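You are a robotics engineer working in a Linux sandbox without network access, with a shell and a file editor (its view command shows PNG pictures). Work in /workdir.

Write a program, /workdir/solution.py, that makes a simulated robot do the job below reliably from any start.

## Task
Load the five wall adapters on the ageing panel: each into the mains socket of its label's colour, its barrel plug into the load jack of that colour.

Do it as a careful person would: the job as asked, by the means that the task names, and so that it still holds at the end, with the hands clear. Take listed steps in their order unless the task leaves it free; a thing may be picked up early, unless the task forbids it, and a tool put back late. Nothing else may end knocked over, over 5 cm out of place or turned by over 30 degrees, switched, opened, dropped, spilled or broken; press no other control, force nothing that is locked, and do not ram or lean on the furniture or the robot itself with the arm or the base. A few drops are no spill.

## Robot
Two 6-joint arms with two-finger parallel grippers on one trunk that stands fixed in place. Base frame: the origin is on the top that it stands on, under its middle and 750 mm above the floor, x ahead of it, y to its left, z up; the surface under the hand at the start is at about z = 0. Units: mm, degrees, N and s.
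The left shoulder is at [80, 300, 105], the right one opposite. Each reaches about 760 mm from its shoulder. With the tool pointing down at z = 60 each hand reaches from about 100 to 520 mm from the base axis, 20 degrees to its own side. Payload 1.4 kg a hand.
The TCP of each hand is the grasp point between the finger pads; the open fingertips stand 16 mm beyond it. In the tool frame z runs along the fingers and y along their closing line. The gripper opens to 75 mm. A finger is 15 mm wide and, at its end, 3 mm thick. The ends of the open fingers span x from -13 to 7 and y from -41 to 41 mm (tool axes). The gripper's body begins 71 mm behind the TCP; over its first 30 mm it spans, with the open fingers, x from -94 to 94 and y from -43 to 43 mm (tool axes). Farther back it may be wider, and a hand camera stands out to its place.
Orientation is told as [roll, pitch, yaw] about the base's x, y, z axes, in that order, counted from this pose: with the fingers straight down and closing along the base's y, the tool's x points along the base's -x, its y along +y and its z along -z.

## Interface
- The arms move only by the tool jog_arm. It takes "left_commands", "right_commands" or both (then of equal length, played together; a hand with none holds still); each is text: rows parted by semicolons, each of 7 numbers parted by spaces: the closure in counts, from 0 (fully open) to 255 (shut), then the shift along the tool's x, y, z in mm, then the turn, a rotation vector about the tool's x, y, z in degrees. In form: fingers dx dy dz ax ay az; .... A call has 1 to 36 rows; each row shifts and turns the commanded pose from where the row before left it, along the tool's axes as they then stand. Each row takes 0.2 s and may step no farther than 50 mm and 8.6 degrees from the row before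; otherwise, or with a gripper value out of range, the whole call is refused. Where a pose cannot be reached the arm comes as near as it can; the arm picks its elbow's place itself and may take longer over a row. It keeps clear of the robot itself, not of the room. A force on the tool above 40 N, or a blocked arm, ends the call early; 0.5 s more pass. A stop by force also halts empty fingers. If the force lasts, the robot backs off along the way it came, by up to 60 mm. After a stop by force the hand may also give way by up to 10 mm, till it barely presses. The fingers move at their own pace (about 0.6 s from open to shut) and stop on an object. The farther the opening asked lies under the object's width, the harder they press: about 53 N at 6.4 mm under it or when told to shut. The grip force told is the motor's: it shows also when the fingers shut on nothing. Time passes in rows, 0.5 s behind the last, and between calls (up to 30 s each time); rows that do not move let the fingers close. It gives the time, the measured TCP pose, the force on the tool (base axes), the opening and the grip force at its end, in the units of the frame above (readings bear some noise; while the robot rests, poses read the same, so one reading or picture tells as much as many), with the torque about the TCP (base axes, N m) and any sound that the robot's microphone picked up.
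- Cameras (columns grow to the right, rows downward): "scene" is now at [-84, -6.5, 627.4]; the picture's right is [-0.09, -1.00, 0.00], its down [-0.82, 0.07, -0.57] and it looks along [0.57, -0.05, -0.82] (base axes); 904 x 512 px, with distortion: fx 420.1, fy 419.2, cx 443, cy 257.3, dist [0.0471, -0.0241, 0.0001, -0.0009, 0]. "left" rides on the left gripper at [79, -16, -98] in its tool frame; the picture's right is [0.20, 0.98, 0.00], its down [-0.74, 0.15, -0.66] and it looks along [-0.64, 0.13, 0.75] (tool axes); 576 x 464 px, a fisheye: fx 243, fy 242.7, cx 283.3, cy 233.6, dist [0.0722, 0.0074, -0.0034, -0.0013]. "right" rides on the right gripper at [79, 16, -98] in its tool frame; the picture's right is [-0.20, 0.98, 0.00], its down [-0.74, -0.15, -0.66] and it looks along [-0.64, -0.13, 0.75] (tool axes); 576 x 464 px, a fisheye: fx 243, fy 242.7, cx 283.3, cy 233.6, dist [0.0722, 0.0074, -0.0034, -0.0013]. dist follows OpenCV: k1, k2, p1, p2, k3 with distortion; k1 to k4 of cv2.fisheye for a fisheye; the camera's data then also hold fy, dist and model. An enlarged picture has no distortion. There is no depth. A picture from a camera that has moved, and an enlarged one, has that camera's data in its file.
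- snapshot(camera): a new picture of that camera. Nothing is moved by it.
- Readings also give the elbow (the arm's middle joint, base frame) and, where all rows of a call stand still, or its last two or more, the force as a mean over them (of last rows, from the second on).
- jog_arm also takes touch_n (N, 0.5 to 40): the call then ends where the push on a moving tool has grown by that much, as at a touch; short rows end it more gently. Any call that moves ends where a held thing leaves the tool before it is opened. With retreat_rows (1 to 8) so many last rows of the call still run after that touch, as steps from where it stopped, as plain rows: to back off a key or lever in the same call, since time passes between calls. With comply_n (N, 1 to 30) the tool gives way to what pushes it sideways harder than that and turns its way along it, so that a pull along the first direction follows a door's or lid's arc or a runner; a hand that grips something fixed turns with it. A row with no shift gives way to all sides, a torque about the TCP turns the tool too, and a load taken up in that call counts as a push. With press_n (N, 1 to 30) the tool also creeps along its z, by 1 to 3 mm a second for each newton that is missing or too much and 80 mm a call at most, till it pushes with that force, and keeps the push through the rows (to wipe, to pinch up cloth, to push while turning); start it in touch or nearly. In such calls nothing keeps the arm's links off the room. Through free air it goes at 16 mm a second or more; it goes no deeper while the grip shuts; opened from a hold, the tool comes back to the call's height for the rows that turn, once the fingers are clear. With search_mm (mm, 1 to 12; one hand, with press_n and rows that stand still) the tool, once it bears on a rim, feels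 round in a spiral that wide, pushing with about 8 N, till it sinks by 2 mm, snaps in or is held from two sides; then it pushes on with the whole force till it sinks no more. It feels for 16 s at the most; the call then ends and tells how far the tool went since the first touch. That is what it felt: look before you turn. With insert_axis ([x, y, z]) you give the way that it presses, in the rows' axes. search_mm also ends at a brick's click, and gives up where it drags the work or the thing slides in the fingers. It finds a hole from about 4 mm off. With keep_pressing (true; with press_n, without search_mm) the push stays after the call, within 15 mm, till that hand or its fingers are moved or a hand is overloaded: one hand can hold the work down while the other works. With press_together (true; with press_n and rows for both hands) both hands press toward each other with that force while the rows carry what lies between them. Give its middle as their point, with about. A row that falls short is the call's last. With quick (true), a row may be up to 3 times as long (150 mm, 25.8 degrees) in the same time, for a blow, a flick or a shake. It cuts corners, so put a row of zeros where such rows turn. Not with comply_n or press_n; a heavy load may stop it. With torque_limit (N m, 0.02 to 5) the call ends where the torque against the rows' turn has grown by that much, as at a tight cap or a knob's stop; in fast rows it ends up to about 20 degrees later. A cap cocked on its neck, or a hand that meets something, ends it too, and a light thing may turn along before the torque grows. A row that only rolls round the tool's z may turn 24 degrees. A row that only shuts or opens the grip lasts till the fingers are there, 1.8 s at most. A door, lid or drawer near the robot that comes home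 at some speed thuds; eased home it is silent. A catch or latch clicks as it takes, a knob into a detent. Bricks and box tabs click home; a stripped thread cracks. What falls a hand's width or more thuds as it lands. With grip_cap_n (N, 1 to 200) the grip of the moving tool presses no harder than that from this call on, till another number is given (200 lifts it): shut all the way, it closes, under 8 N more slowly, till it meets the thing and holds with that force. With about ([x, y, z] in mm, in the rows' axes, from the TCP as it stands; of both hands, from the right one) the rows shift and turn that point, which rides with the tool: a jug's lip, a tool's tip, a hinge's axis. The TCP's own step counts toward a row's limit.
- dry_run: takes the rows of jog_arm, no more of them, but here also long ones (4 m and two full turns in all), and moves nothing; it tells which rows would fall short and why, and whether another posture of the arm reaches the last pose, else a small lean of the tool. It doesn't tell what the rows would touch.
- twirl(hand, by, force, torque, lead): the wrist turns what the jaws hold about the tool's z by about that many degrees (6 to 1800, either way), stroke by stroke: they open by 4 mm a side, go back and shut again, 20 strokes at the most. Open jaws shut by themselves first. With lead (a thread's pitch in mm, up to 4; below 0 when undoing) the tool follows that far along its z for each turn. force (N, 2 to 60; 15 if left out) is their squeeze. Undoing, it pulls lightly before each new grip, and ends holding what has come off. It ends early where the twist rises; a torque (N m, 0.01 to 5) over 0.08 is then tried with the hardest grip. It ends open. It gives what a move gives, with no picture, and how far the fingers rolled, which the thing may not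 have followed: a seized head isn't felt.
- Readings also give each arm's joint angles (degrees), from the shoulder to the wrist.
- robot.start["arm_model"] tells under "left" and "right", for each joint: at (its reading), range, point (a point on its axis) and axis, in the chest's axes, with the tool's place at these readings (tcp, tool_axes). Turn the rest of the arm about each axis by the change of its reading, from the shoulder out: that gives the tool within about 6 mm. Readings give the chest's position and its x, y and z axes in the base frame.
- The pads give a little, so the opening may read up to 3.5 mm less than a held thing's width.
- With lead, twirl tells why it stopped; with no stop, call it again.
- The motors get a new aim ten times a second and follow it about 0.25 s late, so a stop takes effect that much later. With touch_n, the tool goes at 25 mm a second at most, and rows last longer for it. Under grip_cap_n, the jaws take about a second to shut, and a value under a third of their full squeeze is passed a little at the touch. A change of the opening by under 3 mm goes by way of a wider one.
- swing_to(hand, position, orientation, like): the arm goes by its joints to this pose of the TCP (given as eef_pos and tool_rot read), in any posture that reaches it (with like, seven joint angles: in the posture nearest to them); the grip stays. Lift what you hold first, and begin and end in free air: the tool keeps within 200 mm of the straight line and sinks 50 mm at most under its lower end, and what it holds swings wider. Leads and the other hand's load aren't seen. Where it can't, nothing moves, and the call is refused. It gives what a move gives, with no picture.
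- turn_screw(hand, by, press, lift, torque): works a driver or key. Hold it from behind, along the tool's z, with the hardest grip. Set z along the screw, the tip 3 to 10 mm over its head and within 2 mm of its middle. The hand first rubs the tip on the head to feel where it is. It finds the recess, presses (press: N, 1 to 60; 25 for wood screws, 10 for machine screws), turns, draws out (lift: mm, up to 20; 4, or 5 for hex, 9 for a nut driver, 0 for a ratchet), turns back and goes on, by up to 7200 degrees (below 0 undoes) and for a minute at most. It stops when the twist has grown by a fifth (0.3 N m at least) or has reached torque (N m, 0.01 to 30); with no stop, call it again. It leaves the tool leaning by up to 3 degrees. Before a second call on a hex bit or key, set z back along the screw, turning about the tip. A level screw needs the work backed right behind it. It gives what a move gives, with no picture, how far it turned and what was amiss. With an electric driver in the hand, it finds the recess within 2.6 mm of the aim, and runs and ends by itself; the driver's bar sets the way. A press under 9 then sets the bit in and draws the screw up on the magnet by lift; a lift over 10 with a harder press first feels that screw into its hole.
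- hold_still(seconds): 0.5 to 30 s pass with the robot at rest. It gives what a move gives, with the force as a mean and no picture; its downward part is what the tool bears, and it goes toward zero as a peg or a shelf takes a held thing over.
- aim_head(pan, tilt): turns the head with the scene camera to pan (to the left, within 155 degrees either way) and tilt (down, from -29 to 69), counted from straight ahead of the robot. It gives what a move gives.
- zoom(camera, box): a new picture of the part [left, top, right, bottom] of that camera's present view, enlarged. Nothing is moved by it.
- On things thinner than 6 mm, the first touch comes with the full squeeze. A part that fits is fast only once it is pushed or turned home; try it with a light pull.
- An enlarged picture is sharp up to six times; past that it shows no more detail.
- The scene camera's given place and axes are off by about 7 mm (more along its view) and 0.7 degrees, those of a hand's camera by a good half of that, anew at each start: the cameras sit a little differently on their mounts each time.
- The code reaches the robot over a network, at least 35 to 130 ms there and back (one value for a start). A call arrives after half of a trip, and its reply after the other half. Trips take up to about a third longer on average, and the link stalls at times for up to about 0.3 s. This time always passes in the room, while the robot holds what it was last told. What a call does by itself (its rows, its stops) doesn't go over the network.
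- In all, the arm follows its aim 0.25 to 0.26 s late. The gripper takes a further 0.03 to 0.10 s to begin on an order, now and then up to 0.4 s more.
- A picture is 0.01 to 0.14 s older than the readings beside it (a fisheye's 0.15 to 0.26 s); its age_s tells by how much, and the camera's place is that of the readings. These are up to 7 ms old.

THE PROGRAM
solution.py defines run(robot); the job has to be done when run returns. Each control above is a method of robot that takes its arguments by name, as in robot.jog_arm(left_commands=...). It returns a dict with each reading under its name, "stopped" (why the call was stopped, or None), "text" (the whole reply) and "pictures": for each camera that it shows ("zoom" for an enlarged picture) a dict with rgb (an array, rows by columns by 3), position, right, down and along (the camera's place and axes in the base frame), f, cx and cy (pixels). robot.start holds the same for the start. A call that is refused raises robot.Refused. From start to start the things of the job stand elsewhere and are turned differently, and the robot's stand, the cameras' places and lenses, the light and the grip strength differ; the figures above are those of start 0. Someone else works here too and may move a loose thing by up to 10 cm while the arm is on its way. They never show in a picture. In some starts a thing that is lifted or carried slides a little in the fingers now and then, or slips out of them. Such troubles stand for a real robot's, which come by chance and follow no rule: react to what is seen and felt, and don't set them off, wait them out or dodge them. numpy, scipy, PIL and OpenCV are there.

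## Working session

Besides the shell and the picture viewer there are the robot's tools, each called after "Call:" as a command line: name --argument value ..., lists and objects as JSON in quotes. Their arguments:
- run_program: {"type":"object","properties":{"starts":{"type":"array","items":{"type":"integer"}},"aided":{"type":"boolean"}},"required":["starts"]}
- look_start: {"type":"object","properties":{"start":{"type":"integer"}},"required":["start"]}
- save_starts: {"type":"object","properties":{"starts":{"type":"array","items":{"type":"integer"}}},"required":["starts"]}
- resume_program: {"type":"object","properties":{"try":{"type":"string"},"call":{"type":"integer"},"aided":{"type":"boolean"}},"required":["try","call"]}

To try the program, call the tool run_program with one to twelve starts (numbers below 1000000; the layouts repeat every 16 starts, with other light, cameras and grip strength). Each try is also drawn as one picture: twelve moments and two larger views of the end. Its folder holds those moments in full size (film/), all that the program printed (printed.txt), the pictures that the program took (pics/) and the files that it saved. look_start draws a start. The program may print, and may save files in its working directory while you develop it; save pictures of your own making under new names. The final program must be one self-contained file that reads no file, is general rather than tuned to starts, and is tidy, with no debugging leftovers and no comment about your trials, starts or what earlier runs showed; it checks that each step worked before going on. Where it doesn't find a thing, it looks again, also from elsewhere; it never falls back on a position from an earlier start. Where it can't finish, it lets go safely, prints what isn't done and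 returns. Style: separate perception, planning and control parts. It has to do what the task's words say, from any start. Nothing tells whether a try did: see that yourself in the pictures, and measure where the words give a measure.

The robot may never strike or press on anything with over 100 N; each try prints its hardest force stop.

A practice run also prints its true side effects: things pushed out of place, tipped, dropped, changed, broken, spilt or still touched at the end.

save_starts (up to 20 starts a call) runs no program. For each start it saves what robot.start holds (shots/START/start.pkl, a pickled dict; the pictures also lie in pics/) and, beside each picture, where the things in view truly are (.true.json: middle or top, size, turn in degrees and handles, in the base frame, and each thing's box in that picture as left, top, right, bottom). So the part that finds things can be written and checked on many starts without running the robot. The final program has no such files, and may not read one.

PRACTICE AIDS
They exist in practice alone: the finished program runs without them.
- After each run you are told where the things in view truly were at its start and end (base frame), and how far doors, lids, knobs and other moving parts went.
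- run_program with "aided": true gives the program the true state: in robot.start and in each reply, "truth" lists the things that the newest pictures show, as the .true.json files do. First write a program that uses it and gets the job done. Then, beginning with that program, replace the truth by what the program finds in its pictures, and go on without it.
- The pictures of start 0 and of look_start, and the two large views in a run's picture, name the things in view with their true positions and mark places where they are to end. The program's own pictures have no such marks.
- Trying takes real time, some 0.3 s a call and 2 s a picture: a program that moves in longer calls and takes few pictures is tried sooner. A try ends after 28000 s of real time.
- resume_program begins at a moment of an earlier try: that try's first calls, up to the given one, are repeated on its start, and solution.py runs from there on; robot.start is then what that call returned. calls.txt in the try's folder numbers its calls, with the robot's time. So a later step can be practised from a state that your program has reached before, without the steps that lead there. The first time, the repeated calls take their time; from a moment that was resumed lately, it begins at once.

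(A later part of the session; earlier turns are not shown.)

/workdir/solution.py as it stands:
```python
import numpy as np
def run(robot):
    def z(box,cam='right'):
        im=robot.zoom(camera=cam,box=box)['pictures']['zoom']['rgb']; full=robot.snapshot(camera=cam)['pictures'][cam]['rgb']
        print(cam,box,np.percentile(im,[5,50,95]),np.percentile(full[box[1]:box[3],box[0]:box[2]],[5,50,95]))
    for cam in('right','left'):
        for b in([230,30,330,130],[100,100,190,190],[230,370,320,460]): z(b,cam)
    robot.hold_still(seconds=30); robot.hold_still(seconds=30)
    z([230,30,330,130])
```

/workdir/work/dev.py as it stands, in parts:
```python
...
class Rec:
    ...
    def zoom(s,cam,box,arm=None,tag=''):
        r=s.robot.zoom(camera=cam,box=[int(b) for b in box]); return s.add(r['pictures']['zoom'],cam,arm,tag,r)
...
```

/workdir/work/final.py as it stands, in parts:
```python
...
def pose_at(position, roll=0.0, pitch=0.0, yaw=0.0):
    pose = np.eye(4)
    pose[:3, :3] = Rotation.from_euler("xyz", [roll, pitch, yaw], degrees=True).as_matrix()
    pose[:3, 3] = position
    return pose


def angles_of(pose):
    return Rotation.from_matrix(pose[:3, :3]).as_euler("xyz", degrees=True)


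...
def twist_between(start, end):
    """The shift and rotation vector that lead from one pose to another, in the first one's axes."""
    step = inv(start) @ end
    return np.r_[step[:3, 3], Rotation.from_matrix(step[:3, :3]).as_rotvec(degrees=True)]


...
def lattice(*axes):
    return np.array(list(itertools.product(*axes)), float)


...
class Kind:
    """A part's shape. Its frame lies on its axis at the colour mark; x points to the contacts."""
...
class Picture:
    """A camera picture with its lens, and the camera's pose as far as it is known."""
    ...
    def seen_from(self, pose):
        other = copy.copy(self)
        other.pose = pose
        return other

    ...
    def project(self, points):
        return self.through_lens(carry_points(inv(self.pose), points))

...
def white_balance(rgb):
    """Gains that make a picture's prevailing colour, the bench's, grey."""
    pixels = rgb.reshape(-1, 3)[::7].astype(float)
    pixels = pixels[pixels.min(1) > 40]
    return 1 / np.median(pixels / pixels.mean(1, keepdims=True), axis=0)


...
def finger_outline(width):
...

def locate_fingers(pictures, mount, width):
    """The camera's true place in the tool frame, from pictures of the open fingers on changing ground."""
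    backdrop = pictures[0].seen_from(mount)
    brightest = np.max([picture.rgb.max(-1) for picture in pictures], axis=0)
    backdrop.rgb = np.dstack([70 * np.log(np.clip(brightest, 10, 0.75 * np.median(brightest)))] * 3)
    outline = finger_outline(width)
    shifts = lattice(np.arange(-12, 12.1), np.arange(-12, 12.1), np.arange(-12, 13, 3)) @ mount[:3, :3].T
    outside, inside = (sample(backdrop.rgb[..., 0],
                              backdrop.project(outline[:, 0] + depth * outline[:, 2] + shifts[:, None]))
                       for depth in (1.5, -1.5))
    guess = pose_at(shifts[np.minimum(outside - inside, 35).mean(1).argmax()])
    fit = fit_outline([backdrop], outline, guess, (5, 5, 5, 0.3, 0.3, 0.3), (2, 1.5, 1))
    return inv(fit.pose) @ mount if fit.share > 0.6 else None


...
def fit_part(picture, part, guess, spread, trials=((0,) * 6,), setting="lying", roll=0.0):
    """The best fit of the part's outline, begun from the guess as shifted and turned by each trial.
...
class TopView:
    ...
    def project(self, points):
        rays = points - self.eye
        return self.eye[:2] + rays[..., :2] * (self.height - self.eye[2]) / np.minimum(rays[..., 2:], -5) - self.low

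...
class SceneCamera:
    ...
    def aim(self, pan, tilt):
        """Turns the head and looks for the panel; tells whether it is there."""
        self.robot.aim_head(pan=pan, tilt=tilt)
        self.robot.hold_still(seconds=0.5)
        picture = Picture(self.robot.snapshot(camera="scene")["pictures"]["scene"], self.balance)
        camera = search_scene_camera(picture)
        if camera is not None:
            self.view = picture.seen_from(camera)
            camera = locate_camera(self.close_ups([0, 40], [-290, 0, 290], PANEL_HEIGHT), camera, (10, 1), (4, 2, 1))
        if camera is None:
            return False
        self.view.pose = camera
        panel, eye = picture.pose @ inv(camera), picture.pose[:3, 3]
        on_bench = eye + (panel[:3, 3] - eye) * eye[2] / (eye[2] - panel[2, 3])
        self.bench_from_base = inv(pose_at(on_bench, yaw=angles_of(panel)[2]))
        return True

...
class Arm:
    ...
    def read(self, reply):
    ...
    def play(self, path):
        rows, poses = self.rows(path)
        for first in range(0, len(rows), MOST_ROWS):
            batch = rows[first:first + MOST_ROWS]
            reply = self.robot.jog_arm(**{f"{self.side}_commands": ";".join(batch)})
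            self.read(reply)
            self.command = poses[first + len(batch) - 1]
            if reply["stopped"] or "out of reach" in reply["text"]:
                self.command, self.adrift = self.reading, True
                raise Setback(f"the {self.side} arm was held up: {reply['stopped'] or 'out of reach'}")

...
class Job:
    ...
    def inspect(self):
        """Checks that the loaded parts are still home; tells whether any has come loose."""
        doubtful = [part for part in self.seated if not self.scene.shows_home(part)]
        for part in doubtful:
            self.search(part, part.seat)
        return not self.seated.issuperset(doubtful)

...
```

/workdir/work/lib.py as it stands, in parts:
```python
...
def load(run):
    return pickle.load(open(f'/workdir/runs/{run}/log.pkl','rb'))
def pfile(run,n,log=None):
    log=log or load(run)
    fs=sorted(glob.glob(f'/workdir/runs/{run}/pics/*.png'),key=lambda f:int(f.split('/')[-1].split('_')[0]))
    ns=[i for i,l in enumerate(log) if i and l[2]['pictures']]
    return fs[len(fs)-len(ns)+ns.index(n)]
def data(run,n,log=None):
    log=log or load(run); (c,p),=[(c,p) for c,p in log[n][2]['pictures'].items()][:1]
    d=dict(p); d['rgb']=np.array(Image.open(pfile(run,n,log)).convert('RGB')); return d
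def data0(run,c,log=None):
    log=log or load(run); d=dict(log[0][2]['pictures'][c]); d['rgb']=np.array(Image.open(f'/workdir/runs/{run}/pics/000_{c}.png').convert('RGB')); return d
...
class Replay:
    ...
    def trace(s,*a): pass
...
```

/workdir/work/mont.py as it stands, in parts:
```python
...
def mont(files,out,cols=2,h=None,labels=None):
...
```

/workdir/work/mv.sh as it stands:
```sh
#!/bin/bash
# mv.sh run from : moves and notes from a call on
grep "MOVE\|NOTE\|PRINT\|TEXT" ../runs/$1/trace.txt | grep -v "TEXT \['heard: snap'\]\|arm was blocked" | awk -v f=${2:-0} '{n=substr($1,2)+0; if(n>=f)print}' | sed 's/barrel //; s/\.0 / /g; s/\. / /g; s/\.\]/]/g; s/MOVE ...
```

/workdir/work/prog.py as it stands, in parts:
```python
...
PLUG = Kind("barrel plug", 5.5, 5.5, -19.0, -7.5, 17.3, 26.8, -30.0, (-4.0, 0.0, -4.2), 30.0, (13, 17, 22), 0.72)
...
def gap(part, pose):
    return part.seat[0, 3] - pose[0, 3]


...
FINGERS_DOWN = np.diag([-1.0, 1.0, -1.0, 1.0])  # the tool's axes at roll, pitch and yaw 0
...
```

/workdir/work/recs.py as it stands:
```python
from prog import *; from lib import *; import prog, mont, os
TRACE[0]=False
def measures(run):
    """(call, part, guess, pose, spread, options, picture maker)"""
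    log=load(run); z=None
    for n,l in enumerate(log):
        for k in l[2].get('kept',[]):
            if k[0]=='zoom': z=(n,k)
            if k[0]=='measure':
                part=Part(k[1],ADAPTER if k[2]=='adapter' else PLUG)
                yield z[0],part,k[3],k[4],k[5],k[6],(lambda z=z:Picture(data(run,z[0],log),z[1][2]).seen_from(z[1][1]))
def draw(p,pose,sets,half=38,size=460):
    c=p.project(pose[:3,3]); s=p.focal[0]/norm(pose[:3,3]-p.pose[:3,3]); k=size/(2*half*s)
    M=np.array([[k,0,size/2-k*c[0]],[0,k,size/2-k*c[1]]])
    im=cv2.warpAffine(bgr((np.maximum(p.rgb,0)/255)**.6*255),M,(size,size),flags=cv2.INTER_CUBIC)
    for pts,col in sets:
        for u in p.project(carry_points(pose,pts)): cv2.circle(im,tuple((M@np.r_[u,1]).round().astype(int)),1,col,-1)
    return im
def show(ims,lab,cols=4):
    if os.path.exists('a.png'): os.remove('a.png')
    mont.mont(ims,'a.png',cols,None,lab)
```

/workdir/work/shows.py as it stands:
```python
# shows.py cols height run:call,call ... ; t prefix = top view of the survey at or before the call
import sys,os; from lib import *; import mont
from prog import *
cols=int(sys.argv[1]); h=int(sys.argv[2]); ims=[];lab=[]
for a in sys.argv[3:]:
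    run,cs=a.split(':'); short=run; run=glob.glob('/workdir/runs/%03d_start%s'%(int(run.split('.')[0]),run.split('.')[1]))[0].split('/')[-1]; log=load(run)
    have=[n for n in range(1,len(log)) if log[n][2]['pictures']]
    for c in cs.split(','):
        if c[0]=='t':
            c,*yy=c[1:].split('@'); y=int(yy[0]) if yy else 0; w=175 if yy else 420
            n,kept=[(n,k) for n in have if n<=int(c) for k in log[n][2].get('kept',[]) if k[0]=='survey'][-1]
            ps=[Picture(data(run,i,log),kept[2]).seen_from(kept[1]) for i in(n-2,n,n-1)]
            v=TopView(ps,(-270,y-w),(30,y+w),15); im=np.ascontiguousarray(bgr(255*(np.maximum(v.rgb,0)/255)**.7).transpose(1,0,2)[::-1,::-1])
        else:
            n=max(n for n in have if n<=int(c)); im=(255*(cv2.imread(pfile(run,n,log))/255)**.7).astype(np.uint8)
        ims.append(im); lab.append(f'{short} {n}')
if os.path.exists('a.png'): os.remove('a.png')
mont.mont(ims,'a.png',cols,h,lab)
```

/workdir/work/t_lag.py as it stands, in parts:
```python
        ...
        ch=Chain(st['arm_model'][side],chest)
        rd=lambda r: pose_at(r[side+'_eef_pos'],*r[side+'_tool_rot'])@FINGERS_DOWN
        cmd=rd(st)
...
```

Call:
run_program --starts '[70]' --aided true

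```text
start 70: the program ran to its end; ended at 62 s after 16 calls; force stops 0; side effects: none; picture: runs/028_start70/film.png
truly, at the start (base frame, mm): red-label adapter lead middle [250.0, 37.0, 4.0]; red-label wall adapter middle [336.0, 88.0, 13.0], turned -79.0 degrees; red-ring barrel plug middle [357.0, 33.0, 6.0], turned -79.0 degrees; yellow-label adapter lead middle [276.0, 249.0, 4.0]; yellow-label wall adapter middle [364.0, 295.0, 13.0], turned -82.0 degrees; yellow-ring barrel plug middle [382.0, 239.0, 6.0], turned -82.0 degrees; green-label adapter lead middle [213.0, -197.0, 4.0]; green-label wall adapter middle [306.0, -159.0, 13.0], turned -88.0 degrees; green-ring barrel plug middle [318.0, -217.0, 6.0], turned -88.0 degrees; blue-label adapter lead middle [247.0, -262.0, 4.0]; blue-label wall adapter middle [345.0, -284.0, 13.0], turned -122.0 degrees; blue-ring barrel plug middle [323.0, -338.0, 6.0], turned -122.0 degrees; white-label adapter lead middle [212.0, -52.0, 4.0]; white-label wall adapter middle [312.0, -41.0, 13.0], turned -104.0 degrees; white-ring barrel plug middle [308.0, -100.0, 6.0], turned -104.0 degrees; green terminal block middle [339.0, 443.0, 19.0], turned 0.0 degrees
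truly, at the end (base frame, mm): red-label adapter lead middle [250.0, 37.0, 4.0]; red-label wall adapter middle [336.0, 88.0, 13.0], turned -79.0 degrees; red-ring barrel plug middle [357.0, 33.0, 6.0], turned -79.0 degrees; yellow-label adapter lead middle [276.0, 249.0, 4.0]; yellow-label wall adapter middle [364.0, 295.0, 13.0], turned -82.0 degrees; yellow-ring barrel plug middle [382.0, 239.0, 6.0], turned -82.0 degrees; green-label adapter lead middle [213.0, -197.0, 4.0]; green-label wall adapter middle [306.0, -159.0, 13.0], turned -88.0 degrees; green-ring barrel plug middle [318.0, -217.0, 6.0], turned -88.0 degrees; blue-label adapter lead middle [247.0, -262.0, 4.0]; blue-label wall adapter middle [345.0, -284.0, 13.0], turned -122.0 degrees; blue-ring barrel plug middle [323.0, -338.0, 6.0], turned -122.0 degrees; white-label adapter lead middle [212.0, -52.0, 4.0]; white-label wall adapter middle [312.0, -41.0, 13.0], turned -104.0 degrees; white-ring barrel plug middle [308.0, -100.0, 6.0], turned -104.0 degrees; green terminal block middle [339.0, 443.0, 19.0], turned 0.0 degrees
right [230, 30, 330, 130] [126.35 254.   255.  ] [123. 253. 255.]
right [100, 100, 190, 190] [251. 255. 255.] [252. 255. 255.]
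right [230, 370, 320, 460] [108. 221. 255.] [ 58. 129. 188.]
left [230, 30, 330, 130] [ 52. 152. 249.] [ 56. 129. 242.]
left [100, 100, 190, 190] [ 29.  95. 170.] [ 21.  73. 105.]
left [230, 370, 320, 460] [ 34.  70. 160.] [17. 51. 93.]
right [230, 30, 330, 130] [122. 254. 255.] [120. 253. 255.]
```

```bash
cd /workdir/work; cp dev_solution.py ../solution.py; python3 - <<'E'
from recs import *
D=[];S=[]
for run in('023_start17','023_start59','023_start75'):
  for n,part,guess,pose,spread,opt,pic in measures(run):
    if part.kind is PLUG and opt['setting']=='held' and spread[0]<1:
        f=fit_part(pic(),part,guess,spread,setting='held'); D.append(twist_between(pose,f.pose)[:3])
    if part.kind is PLUG and opt['setting']=='seated' and spread[0]==3:
        p=pic(); o=[]
        for rolls in([0],[0,-22,22,45]):
            f=fit_part(p,part,part.seat,spread,lattice(-np.arange(0, part.kind.depth, 4), [0], [0], rolls, [0], [0]),'seated'); o+=['%.1f/%d/%.2f'%(gap(part,f.pose),angles_of(f.pose)[0],f.share)]
        S.append((n,part.colour[0],'S' if p.pose[2,3]>400 else 'h',*o))
print(len(D),abs(np.array(D)).max(0)); print(*[' '.join(map(str,s)) for s in S],sep=' | ')
E
```

```text
112 [0. 0. 0.]
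183 r h 0.2/-1/0.94 0.2/-1/0.94 | 479 w h -0.6/0/0.98 -0.6/0/0.98 | 606 y h -0.2/-1/0.94 -0.2/-1/0.94 | 750 g h -0.6/-2/0.83 -0.6/-2/0.83 | 847 b h -0.8/0/0.85 -0.7/4/0.88 | 847 r h 0.0/0/0.00 0.0/0/0.00 | 847 y h 0.0/0/0.00 0.0/0/0.00 | 847 g h 0.0/0/0.00 0.0/0/0.00 | 847 w h 0.0/0/0.00 0.0/0/0.00 | 847 b h -0.8/0/0.85 -0.7/4/0.88 | 178 r h -0.7/-1/0.81 -0.7/-1/0.81 | 363 w h -0.1/1/1.00 -0.1/1/1.00 | 507 y h -0.8/0/0.88 -0.8/0/0.88 | 656 g h -0.3/0/0.83 -0.3/0/0.83 | 844 b h -0.3/0/0.88 -0.3/0/0.88 | 844 w h 0.0/0/0.00 0.0/0/0.00 | 844 g h 0.0/0/0.00 0.0/0/0.00 | 844 b h -0.3/0/0.88 -0.3/0/0.88 | 844 y h 0.0/0/0.00 0.0/0/0.00 | 844 r h 0.0/0/0.00 0.0/0/0.00 | 210 r h -0.7/0/0.90 -0.7/0/0.90 | 390 w h -0.4/1/0.98 -0.4/1/0.98 | 516 y h -0.6/0/0.92 -0.6/0/0.92 | 665 g h -0.2/-1/0.84 -0.2/-1/0.84 | 1058 b h 7.7/0/0.04 7.7/0/0.04 | 1060 g h 0.0/0/0.00 0.0/0/0.00 | 1060 r h 0.0/0/0.00 0.0/0/0.00 | 1060 y h 0.0/0/0.00 0.0/0/0.00 | 1060 w h 0.0/0/0.00 0.0/0/0.00
```

Call:
resume_program --try "016_start43" --call 668 --aided true

```text
start 43: the program ran to its end; ended at 871 s after 105 calls; force stops 0; side effects: none; picture: runs/029_start43/film.png
truly, at the start (base frame, mm): red-label adapter lead middle [201.0, 189.0, 4.0]; red-label wall adapter middle [301.0, 196.0, 13.0], turned -106.0 degrees; red-ring barrel plug middle [295.0, 137.0, 6.0], turned -106.0 degrees; yellow-label adapter lead middle [234.0, 238.0, 4.0]; yellow-label wall adapter middle [298.0, 316.0, 13.0], turned -59.0 degrees; yellow-ring barrel plug middle [336.0, 272.0, 6.0], turned -59.0 degrees; green-label adapter lead middle [232.0, -137.0, 4.0]; green-label wall adapter middle [300.0, -63.0, 13.0], turned -63.0 degrees; green-ring barrel plug middle [336.0, -110.0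, 6.0], turned -63.0 degrees; blue-label adapter lead middle [246.0, -190.0, 4.0]; blue-label wall adapter middle [346.0, -186.0, 13.0], turned -107.0 degrees; blue-ring barrel plug middle [339.0, -245.0, 6.0], turned -107.0 degrees; white-label adapter lead middle [238.0, 55.0, 4.0]; white-label wall adapter middle [335.0, 79.0, 13.0], turned -96.0 degrees; white-ring barrel plug middle [340.0, 20.0, 6.0], turned -96.0 degrees; burn-in chart middle [629.0, 241.0, 94.0], turned -94.0 degrees
truly, at the end (base frame, mm): red-label adapter lead middle [338.0, 231.0, 33.0]; red-label wall adapter middle [397.0, 300.0, 42.0], turned -90.0 degrees; red-ring barrel plug middle [412.0, 248.0, 42.0], turned -90.0 degrees; yellow-label adapter lead middle [330.0, 192.0, 34.0]; yellow-label wall adapter middle [397.0, 186.0, 42.0], turned -90.0 degrees; yellow-ring barrel plug middle [412.0, 134.0, 42.0], turned 24.0 degrees; green-label adapter lead middle [326.0, 8.0, 20.0]; green-label wall adapter middle [398.0, 72.0, 42.0], turned -90.0 degrees; green-ring barrel plug middle [412.0, 20.0, 42.0], turned -90.0 degrees; blue-label adapter lead middle [338.0, -50.0, 22.0]; blue-label wall adapter middle [397.0, -42.0, 42.0], turned -90.0 degrees; blue-ring barrel plug middle [412.0, -94.0, 42.0], turned -90.0 degrees; white-label adapter lead middle [310.0, -175.0, 20.0]; white-label wall adapter middle [397.0, -156.0, 42.0], turned -90.0 degrees; white-ring barrel plug middle [411.0, -208.0, 43.0], turned -90.0 degrees; green terminal block middle [339.0, 543.0, 19.0], turned 0.0 degrees
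All five adapters and their plugs are home.
real 217s cpu 12s calls 103
```

```bash
cd /workdir/work; r=$(ls ../runs | tail -1); echo $r; ./mv.sh $r 0
```

```text
029_start43
[42] blue plug right [-159 -235] -110 -> [-140 -142] -55 grip 0 -70 22 180 0 *
[49] pinch 0 [-139 -164 16]
[50] towed 0 [-179 -89 21]
[58] blue plug right [-140 -163] -56 -> [-17 -144] 0 grip 30 0 8 0 0 *
[102] PRINT All five adapters and their plugs are home.
```

```bash
cd /workdir/work; cp final.py ../solution.py; grep -n "trace\|TRACE" ../solution.py | head; python3 -c "import ast;ast.parse(open('../solution.py').read())"; cat build.py; cat t_home.py
```

```text
import glob,re,sys
src=''.join(open(f).read() for f in sorted(glob.glob('/workdir/work/src/*.py')))
dev=src+'''

TRACE=[True]
def trace(*a):
    if TRACE[0]: print('  ',*a)
np.set_printoptions(precision=2,suppress=True,linewidth=200)
'''
open('/workdir/work/prog.py','w').write(dev)
final=''.join(l for l in src.splitlines(True) if not l.strip().startswith('trace('))
open('/workdir/work/final.py','w').write(final.rstrip()+'\n')
# final true depth of each plug against the grip that put it in
from lib import *; import prog; prog.Kind.good_fit=0; import re,sys,collections
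res=collections.defaultdict(collections.Counter)
for d in sorted(sum((glob.glob(f'../runs/{a}*') for a in sys.argv[1:]),[])):
    run=d.split('/')[-1]; log=load(run); L=open(d+'/trace.txt').read().split('\n'); cur=None
    for l in L:
        m=re.match(r'\[(\d+)\] MOVE (\w+) (barrel plug|adapter).*grip (\S+) (\S+)',l)
        if m: cur=m.groups()
        m=re.match(r"\[(\d+)\] TEXT.*snap",l)
        if m and cur:
            n=int(m.group(1))+4
            for k in range(n,n+3):
                t=[t for t in log[k][2].get('truth') or [] if cur[1] in t['name'] and cur[2] in t['name'] and 'lead' not in t['name']]
                if t: res[cur[2:]][t[0]['centre'][0]]+=1; break
for k in sorted(res): print(k,dict(res[k]))
```

Call:
run_program --starts '[1003]'

```text
start 1003: the program ran to its end; ended at 829 s after 739 calls; force stops 0; side effects: none; picture: runs/030_start1003/film.png
truly, at the start (base frame, mm): red-label adapter lead middle [201.0, 189.0, 4.0]; red-label wall adapter middle [301.0, 196.0, 13.0], turned -106.0 degrees; red-ring barrel plug middle [295.0, 137.0, 6.0], turned -106.0 degrees; yellow-label adapter lead middle [234.0, 238.0, 4.0]; yellow-label wall adapter middle [298.0, 316.0, 13.0], turned -59.0 degrees; yellow-ring barrel plug middle [336.0, 272.0, 6.0], turned -59.0 degrees; green-label adapter lead middle [232.0, -137.0, 4.0]; green-label wall adapter middle [300.0, -63.0, 13.0], turned -63.0 degrees; green-ring barrel plug middle [336.0, -110.0, 6.0], turned -63.0 degrees; blue-label adapter lead middle [246.0, -190.0, 4.0]; blue-label wall adapter middle [346.0, -186.0, 13.0], turned -107.0 degrees; blue-ring barrel plug middle [339.0, -245.0, 6.0], turned -107.0 degrees; white-label adapter lead middle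 [238.0, 55.0, 4.0]; white-label wall adapter middle [335.0, 79.0, 13.0], turned -96.0 degrees; white-ring barrel plug middle [340.0, 20.0, 6.0], turned -96.0 degrees; burn-in chart middle [629.0, 241.0, 94.0], turned -94.0 degrees
truly, at the end (base frame, mm): red-label adapter lead middle [342.0, 230.0, 33.0]; red-label wall adapter middle [397.0, 300.0, 42.0], turned -90.0 degrees; red-ring barrel plug middle [412.0, 248.0, 42.0], turned -90.0 degrees; yellow-label adapter lead middle [319.0, 183.0, 31.0]; yellow-label wall adapter middle [397.0, 186.0, 42.0], turned -90.0 degrees; yellow-ring barrel plug middle [412.0, 134.0, 42.0], turned -43.0 degrees; green-label adapter lead middle [327.0, 5.0, 24.0]; green-label wall adapter middle [398.0, 72.0, 42.0], turned -90.0 degrees; green-ring barrel plug middle [412.0, 20.0, 42.0], turned -90.0 degrees; blue-label adapter lead middle [338.0, -55.0, 26.0]; blue-label wall adapter middle [398.0, -42.0, 42.0], turned -90.0 degrees; blue-ring barrel plug middle [412.0, -94.0, 42.0], turned -90.0 degrees; white-label adapter lead middle [311.0, -171.0, 20.0]; white-label wall adapter middle [397.0, -156.0, 42.0], turned -90.0 degrees; white-ring barrel plug middle [412.0, -208.0, 42.0], turned -90.0 degrees; copper rod coil middle [275.0, 545.0, 23.0], turned -90.0 degrees
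All five adapters and their plugs are home.
```

```bash
cd /workdir/work; ls ../runs/030_start1003/film; python3 - <<'E'
import cv2,glob,mont,os
fs=sorted(glob.glob('../runs/030_start1003/pics/*zoom.png'),key=lambda f:int(f.split('/')[-1].split('_')[0]))[-3:]
if os.path.exists('a.png'): os.remove('a.png')
mont.mont(fs[::-1],'a.png',3,300)
E
```

```text
00_0s.png
01_35s.png
02_69s.png
03_91s.png
04_132s.png
05_188s.png
06_262s.png
07_370s.png
08_511s.png
09_602s.png
10_709s.png
11_829s.png
```

View /workdir/work/a.png

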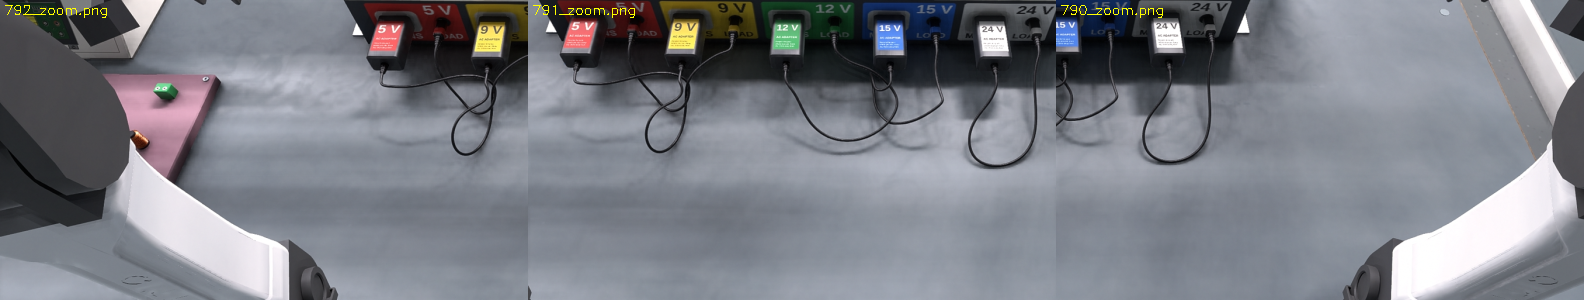

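```bash
cd /workdir/work; N=16 ./mv.sh 023_start18 0; grep -h -A3 "DROP" ../runs/02[0-3]*/trace.txt | grep DROP | wc -l; python3 - <<'E'
from lib import *; import re
for d in sorted(glob.glob('../runs/01[3-9]*')+glob.glob('../runs/02[0-3]*')):
    run=d.split('/')[-1]
    try: L=open(d+'/trace.txt').read().split('\n')
    except: continue
    log=None
    for l in L:
        m=re.match(r'\[(\d+)\] MOVE (\w+) (barrel plug|adapter)',l)
        if m: cur=m.groups()
        if 'DROP' in l or ('TEXT' in l and 'left the tool' in l):
            log=log or load(run); n=int(l[1:l.index(']')]); z=[log[k][2][s+'_eef_pos'][2] for k in [n] for s in('left','right') if s+'_commands' in log[k][1]]
            for k in range(n+3,n+25):
                t=[t for t in log[k][2].get('truth') or [] if cur[1] in t['name'] and cur[2] in t['name'] and 'lead' not in t['name']]
                if t and log[k][2]['pictures']: print(run[1:].replace('_start','.'),n,cur[1][0],cur[2][0],'inj '+l.split()[-1] if 'DROP' in l else f'real {z}','z',t[0]['centre'][2],end=' | '); break
E
```

```text
[38] yellow adapter left [-145 313] -28 -> [-135 360] 0 grip 25 0 8 0 0 
[71] yellow plug left [-163 254] -34 -> [-135 300] 0 grip 10 0 8 0 0 
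[99] red adapter left [-155 155] 36 -> [-32 250] 0 grip 25 0 8 0 0 
[115] DROP at z 41
[118]  red adapter has slipped out of the fingers.
[126] red adapter left [-159 204] 24 -> [-32 250] 0 grip 25 0 8 0 0 
[171] red plug left [-112 125] -16 -> [-17 198] 0 grip 30 0 8 0 0 
[189] DROP at z 44
[192]  red plug has slid too far in the fingers.
[207] red plug left [-43 197] 0 -> [-17 198] 0 grip 30 -3 8 0 0 *
[258] blue plug right [-73 -317] 14 -> [-135 -380] 0 grip 30 0 8 0 0 
[274] DROP at z 46
[287] blue adapter right [-93 -264] 10 -> [-135 -320] 0 grip 25 0 8 0 0 
[316] white plug right [-49 -6] 18 -> [-120 -258] -20 grip 30 0 8 0 0 
[330] DROP at z 89
[343] white plug right [-79 -40] 14 -> [-120 -258] -20 grip 30 0 8 0 0 
19Traceback (most recent call last):
  File "<stdin>", line 11, in <module>
  File "/workdir/work/lib.py", line 4, in load
    return pickle.load(open(f'/workdir/runs/{run}/log.pkl','rb'))
           ~~~~~~~~~~~^^^^^^^^^^^^^^^^^^^^^^^^^^^^^^^^^^^^^^^^^^^
  File "<string>", line 23, in __hash__
  File "<string>", line 33, in __hash__
AttributeError: 'Kind' object has no attribute 'good_fit'
```

```bash
cd /workdir/work; N=14 ./mv.sh 023_start18 440;  python3 - <<'E'
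from lib import *; import re,prog; prog.Kind.good_fit=0
for d in sorted(glob.glob('../runs/01[3-9]*')+glob.glob('../runs/02[0-3]*')):
    run=d.split('/')[-1]
    try: L=open(d+'/trace.txt').read().split('\n')
    except: continue
    log=None
    for l in L:
        m=re.match(r'\[(\d+)\] MOVE (\w+) (barrel plug|adapter)',l)
        if m: cur=m.groups()
        if ('DROP' in l or ('TEXT' in l and 'left the tool' in l)) and cur[2][0]=='a':
            log=log or load(run); n=int(l[1:l.index(']')]); z=[log[k][2][s+'_eef_pos'][2] for k in [n] for s in('left','right') if s+'_commands' in log[k][1]]
            for k in range(n+3,n+25):
                t=[t for t in log[k][2].get('truth') or [] if cur[1] in t['name'] and cur[2] in t['name'] and 'lead' not in t['name']]
                if t and log[k][2]['pictures']: print(run[1:].replace('_start','.'),n,cur[1][0],cur[2][0],'inj '+l.split()[-1] if 'DROP' in l else f'real {z}','z',t[0]['centre'][2],end=' | '); break
E
python3 shows.py 2 330 23.18:t530@300,t1200@250
```

```text
[455] white plug right [-132 -252] 34 -> [-17 -258] 0 grip 30 0 8 0 0 *
[502] yellow plug left [-141 297] -6 -> [-120 84] -20 grip 30 0 8 0 0 
[530] yellow adapter left [-139 355] 12 -> [-32 136] 0 grip 25 0 8 0 0 
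[546] DROP at z 93
[550]  yellow adapter has slipped out of the fingers.
[556] search yellow adapter [-62 135 ]
[607] found None
[610] green adapter right [-93 -124] 14 -> [-32 22] 0 grip 25 0 8 0 0 
[661] search yellow adapter [-121 98]
[710] TEXT ["right hand out of reach, approached as far as the arm can: row 5 (row 5: the arm would meet the r
[710] found None
[714] green plug right [-65 -168] -42 -> [-17 -30] 0 grip 30 -3 8 0 0 *
[822] search yellow adapter [-121 98 ]
[873] found None
13.5 116 r a real [58.1] z 13.0 | 14.9 409 g a real [57.6] z 13.0 | 16.6 778 b a real [109.1] z 13.0 | 23.17 238 b a inj 42 z 13.0 | 23.17 293 b a inj 45 z 13.0 | 23.18 115 r a inj 41 z 13.0 | 23.18 546 y a inj 93 z 18.0 | 23.21 53 y a inj 37 z 13.0 | 23.21 269 b a inj 41 z 13.0 | 23.21 482 y a inj 94 z 14.0 | 23.75 232 b a real [55.0] z 13.0 | 
```

View /workdir/work/a.png

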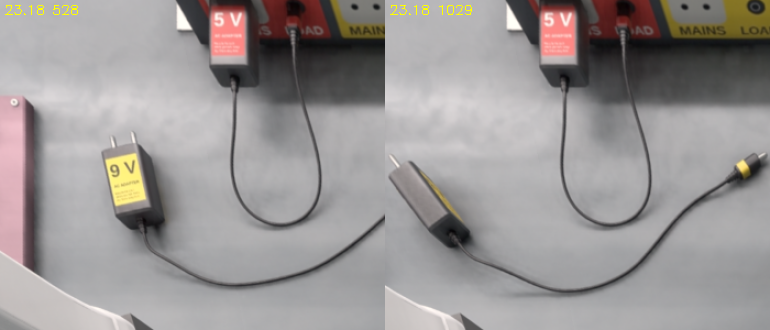

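```bash
cd /workdir/work; python3 - <<'E'
from recs import *; import prog,inspect
prog.Kind.good_fit=0
src=inspect.getsource(locate_fingers)
def variant(new):
    g=dict(vars(prog)); out=[]; g['trace']=lambda *a:out.append(a); exec(src.replace('0.75 * np.median(brightest)',new),g)
    def f(*a): g['locate_fingers'](*a); return '%.2f %s'%(out[-1][1],out[-1][2][:3].round(1))
    return f
V=[variant(v) for v in('0.75 * np.median(brightest)','np.median(brightest)')]
for run in('023_start70','023_start75','023_start19','016_start20','016_start43','015_start15'):
    log=load(run)
    for side in('left','right'):
        ns=[n for n in range(1,40) if log[n][0]=='snapshot' and log[n][1]['camera']==side][:6]
        d0=data0(run,side,log); b=white_balance(d0['rgb']); s=log[0][2]
        mount=inv(pose_at(s[side+'_eef_pos'],*s[side+'_tool_rot'])@FINGERS_DOWN)@Picture(d0,b).pose
        ps=[Picture(data(run,n,log),b) for n in ns]
        print(run[-2:],side[0],int(np.median(np.max([p.rgb.max(-1) for p in ps],0))),*[v(ps,mount,log[ns[-1]-1][2][side+'_width']) for v in V],b.round(2),sep=' | ')
E
```

```text
70 | l | 172 | 0.92 [-1.1 -2.   1.4] | 0.83 [-1.3 -2.   1.8] | [1.03 1.   0.97]
70 | r | 255 | 0.48 [-1.  -5.3 -1.2] | 0.70 [-0.8 -5.1 -0.4] | [1. 1. 1.]
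75 | l | 166 | 0.92 [ -0.5  -1.3 -10. ] | 0.87 [-0.5 -1.2 -9.7] | [1.08 1.01 0.93]
75 | r | 150 | 0.60 [-5.8 -4.4  3.5] | 0.68 [-5.4 -4.8  2.8] | [1.11 1.   0.91]
19 | l | 191 | 0.93 [-4.8  0.9  7.6] | 0.85 [-4.9  0.8  8.2] | [1.01 1.03 0.96]
19 | r | 158 | 0.90 [-3.4  5.4 -8.7] | 0.87 [-3.3  5.4 -8.6] | [1.13 1.   0.9 ]
20 | l | 155 | 0.93 [ 3.7 -2.7 -4.9] | 0.87 [ 3.8 -2.7 -4.7] | [1.03 1.02 0.96]
20 | r | 127 | 0.88 [-0.  -0.9  1.2] | 0.92 [ 0.1 -0.8  1.3] | [1.05 1.01 0.95]
43 | l | 175 | 0.92 [-5.2  0.1  5.3] | 0.93 [-5.2  0.1  5.8] | [1.06 1.   0.95]
43 | r | 143 | 0.83 [ 0.1 -2.2 -1.5] | 0.85 [ 0.2 -2.2 -1.7] | [1.08 0.99 0.95]
15 | l | 137 | 0.87 [ 0.7 -0.6 -5.5] | 0.83 [ 0.7 -0.6 -5.1] | [1.09 1.01 0.92]
15 | r | 115 | 0.95 [-1.  -0.4  2.5] | 0.85 [-1.  -0.4  2.7] | [1.12 1.01 0.89]
```

```bash
cd /workdir/work; grep -h "\] fingers" ../runs/01[3-6]*/trace.txt ../runs/023*/trace.txt | awk '{print $3}' | sort -n | head -16 | tr '\n' ' '; python3 - <<'E'
from recs import *; import prog,inspect
ims=[]
for run,side in(('023_start75','right'),('023_start70','right'),('023_start19','right')):
    log=load(run)
    ns=[n for n in range(1,40) if log[n][0]=='snapshot' and log[n][1]['camera']==side][:6]
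    d0=data0(run,side,log); b=white_balance(d0['rgb']); s=log[0][2]
    mount=inv(pose_at(s[side+'_eef_pos'],*s[side+'_tool_rot'])@FINGERS_DOWN)@Picture(d0,b).pose
    ps=[Picture(data(run,n,log),b) for n in ns]; w=log[ns[-1]-1][2][side+'_width']
    g=dict(vars(prog)); exec(inspect.getsource(locate_fingers).replace('> 0.6','> 0'),g); m=g['locate_fingers'](ps,mount,w)
    im=cv2.resize(bgr(np.max([p.rgb for p in ps],0))[170:330,150:420],None,fx=2,fy=2,interpolation=cv2.INTER_CUBIC)
    for u in ps[0].seen_from(m).project(finger_outline(w)[:,0]): cv2.circle(im,tuple(((u-[150,170]+.5)*2-.5).round().astype(int)),1,(0,0,255),-1)
    ims.append(im)
show(ims,['75','70','19'],3)
E
```

```text
0.43 0.45 0.48 0.48 0.58 0.6 0.63 0.67 0.67 0.7 0.75 0.75 0.82 0.82 0.82 0.83 
```

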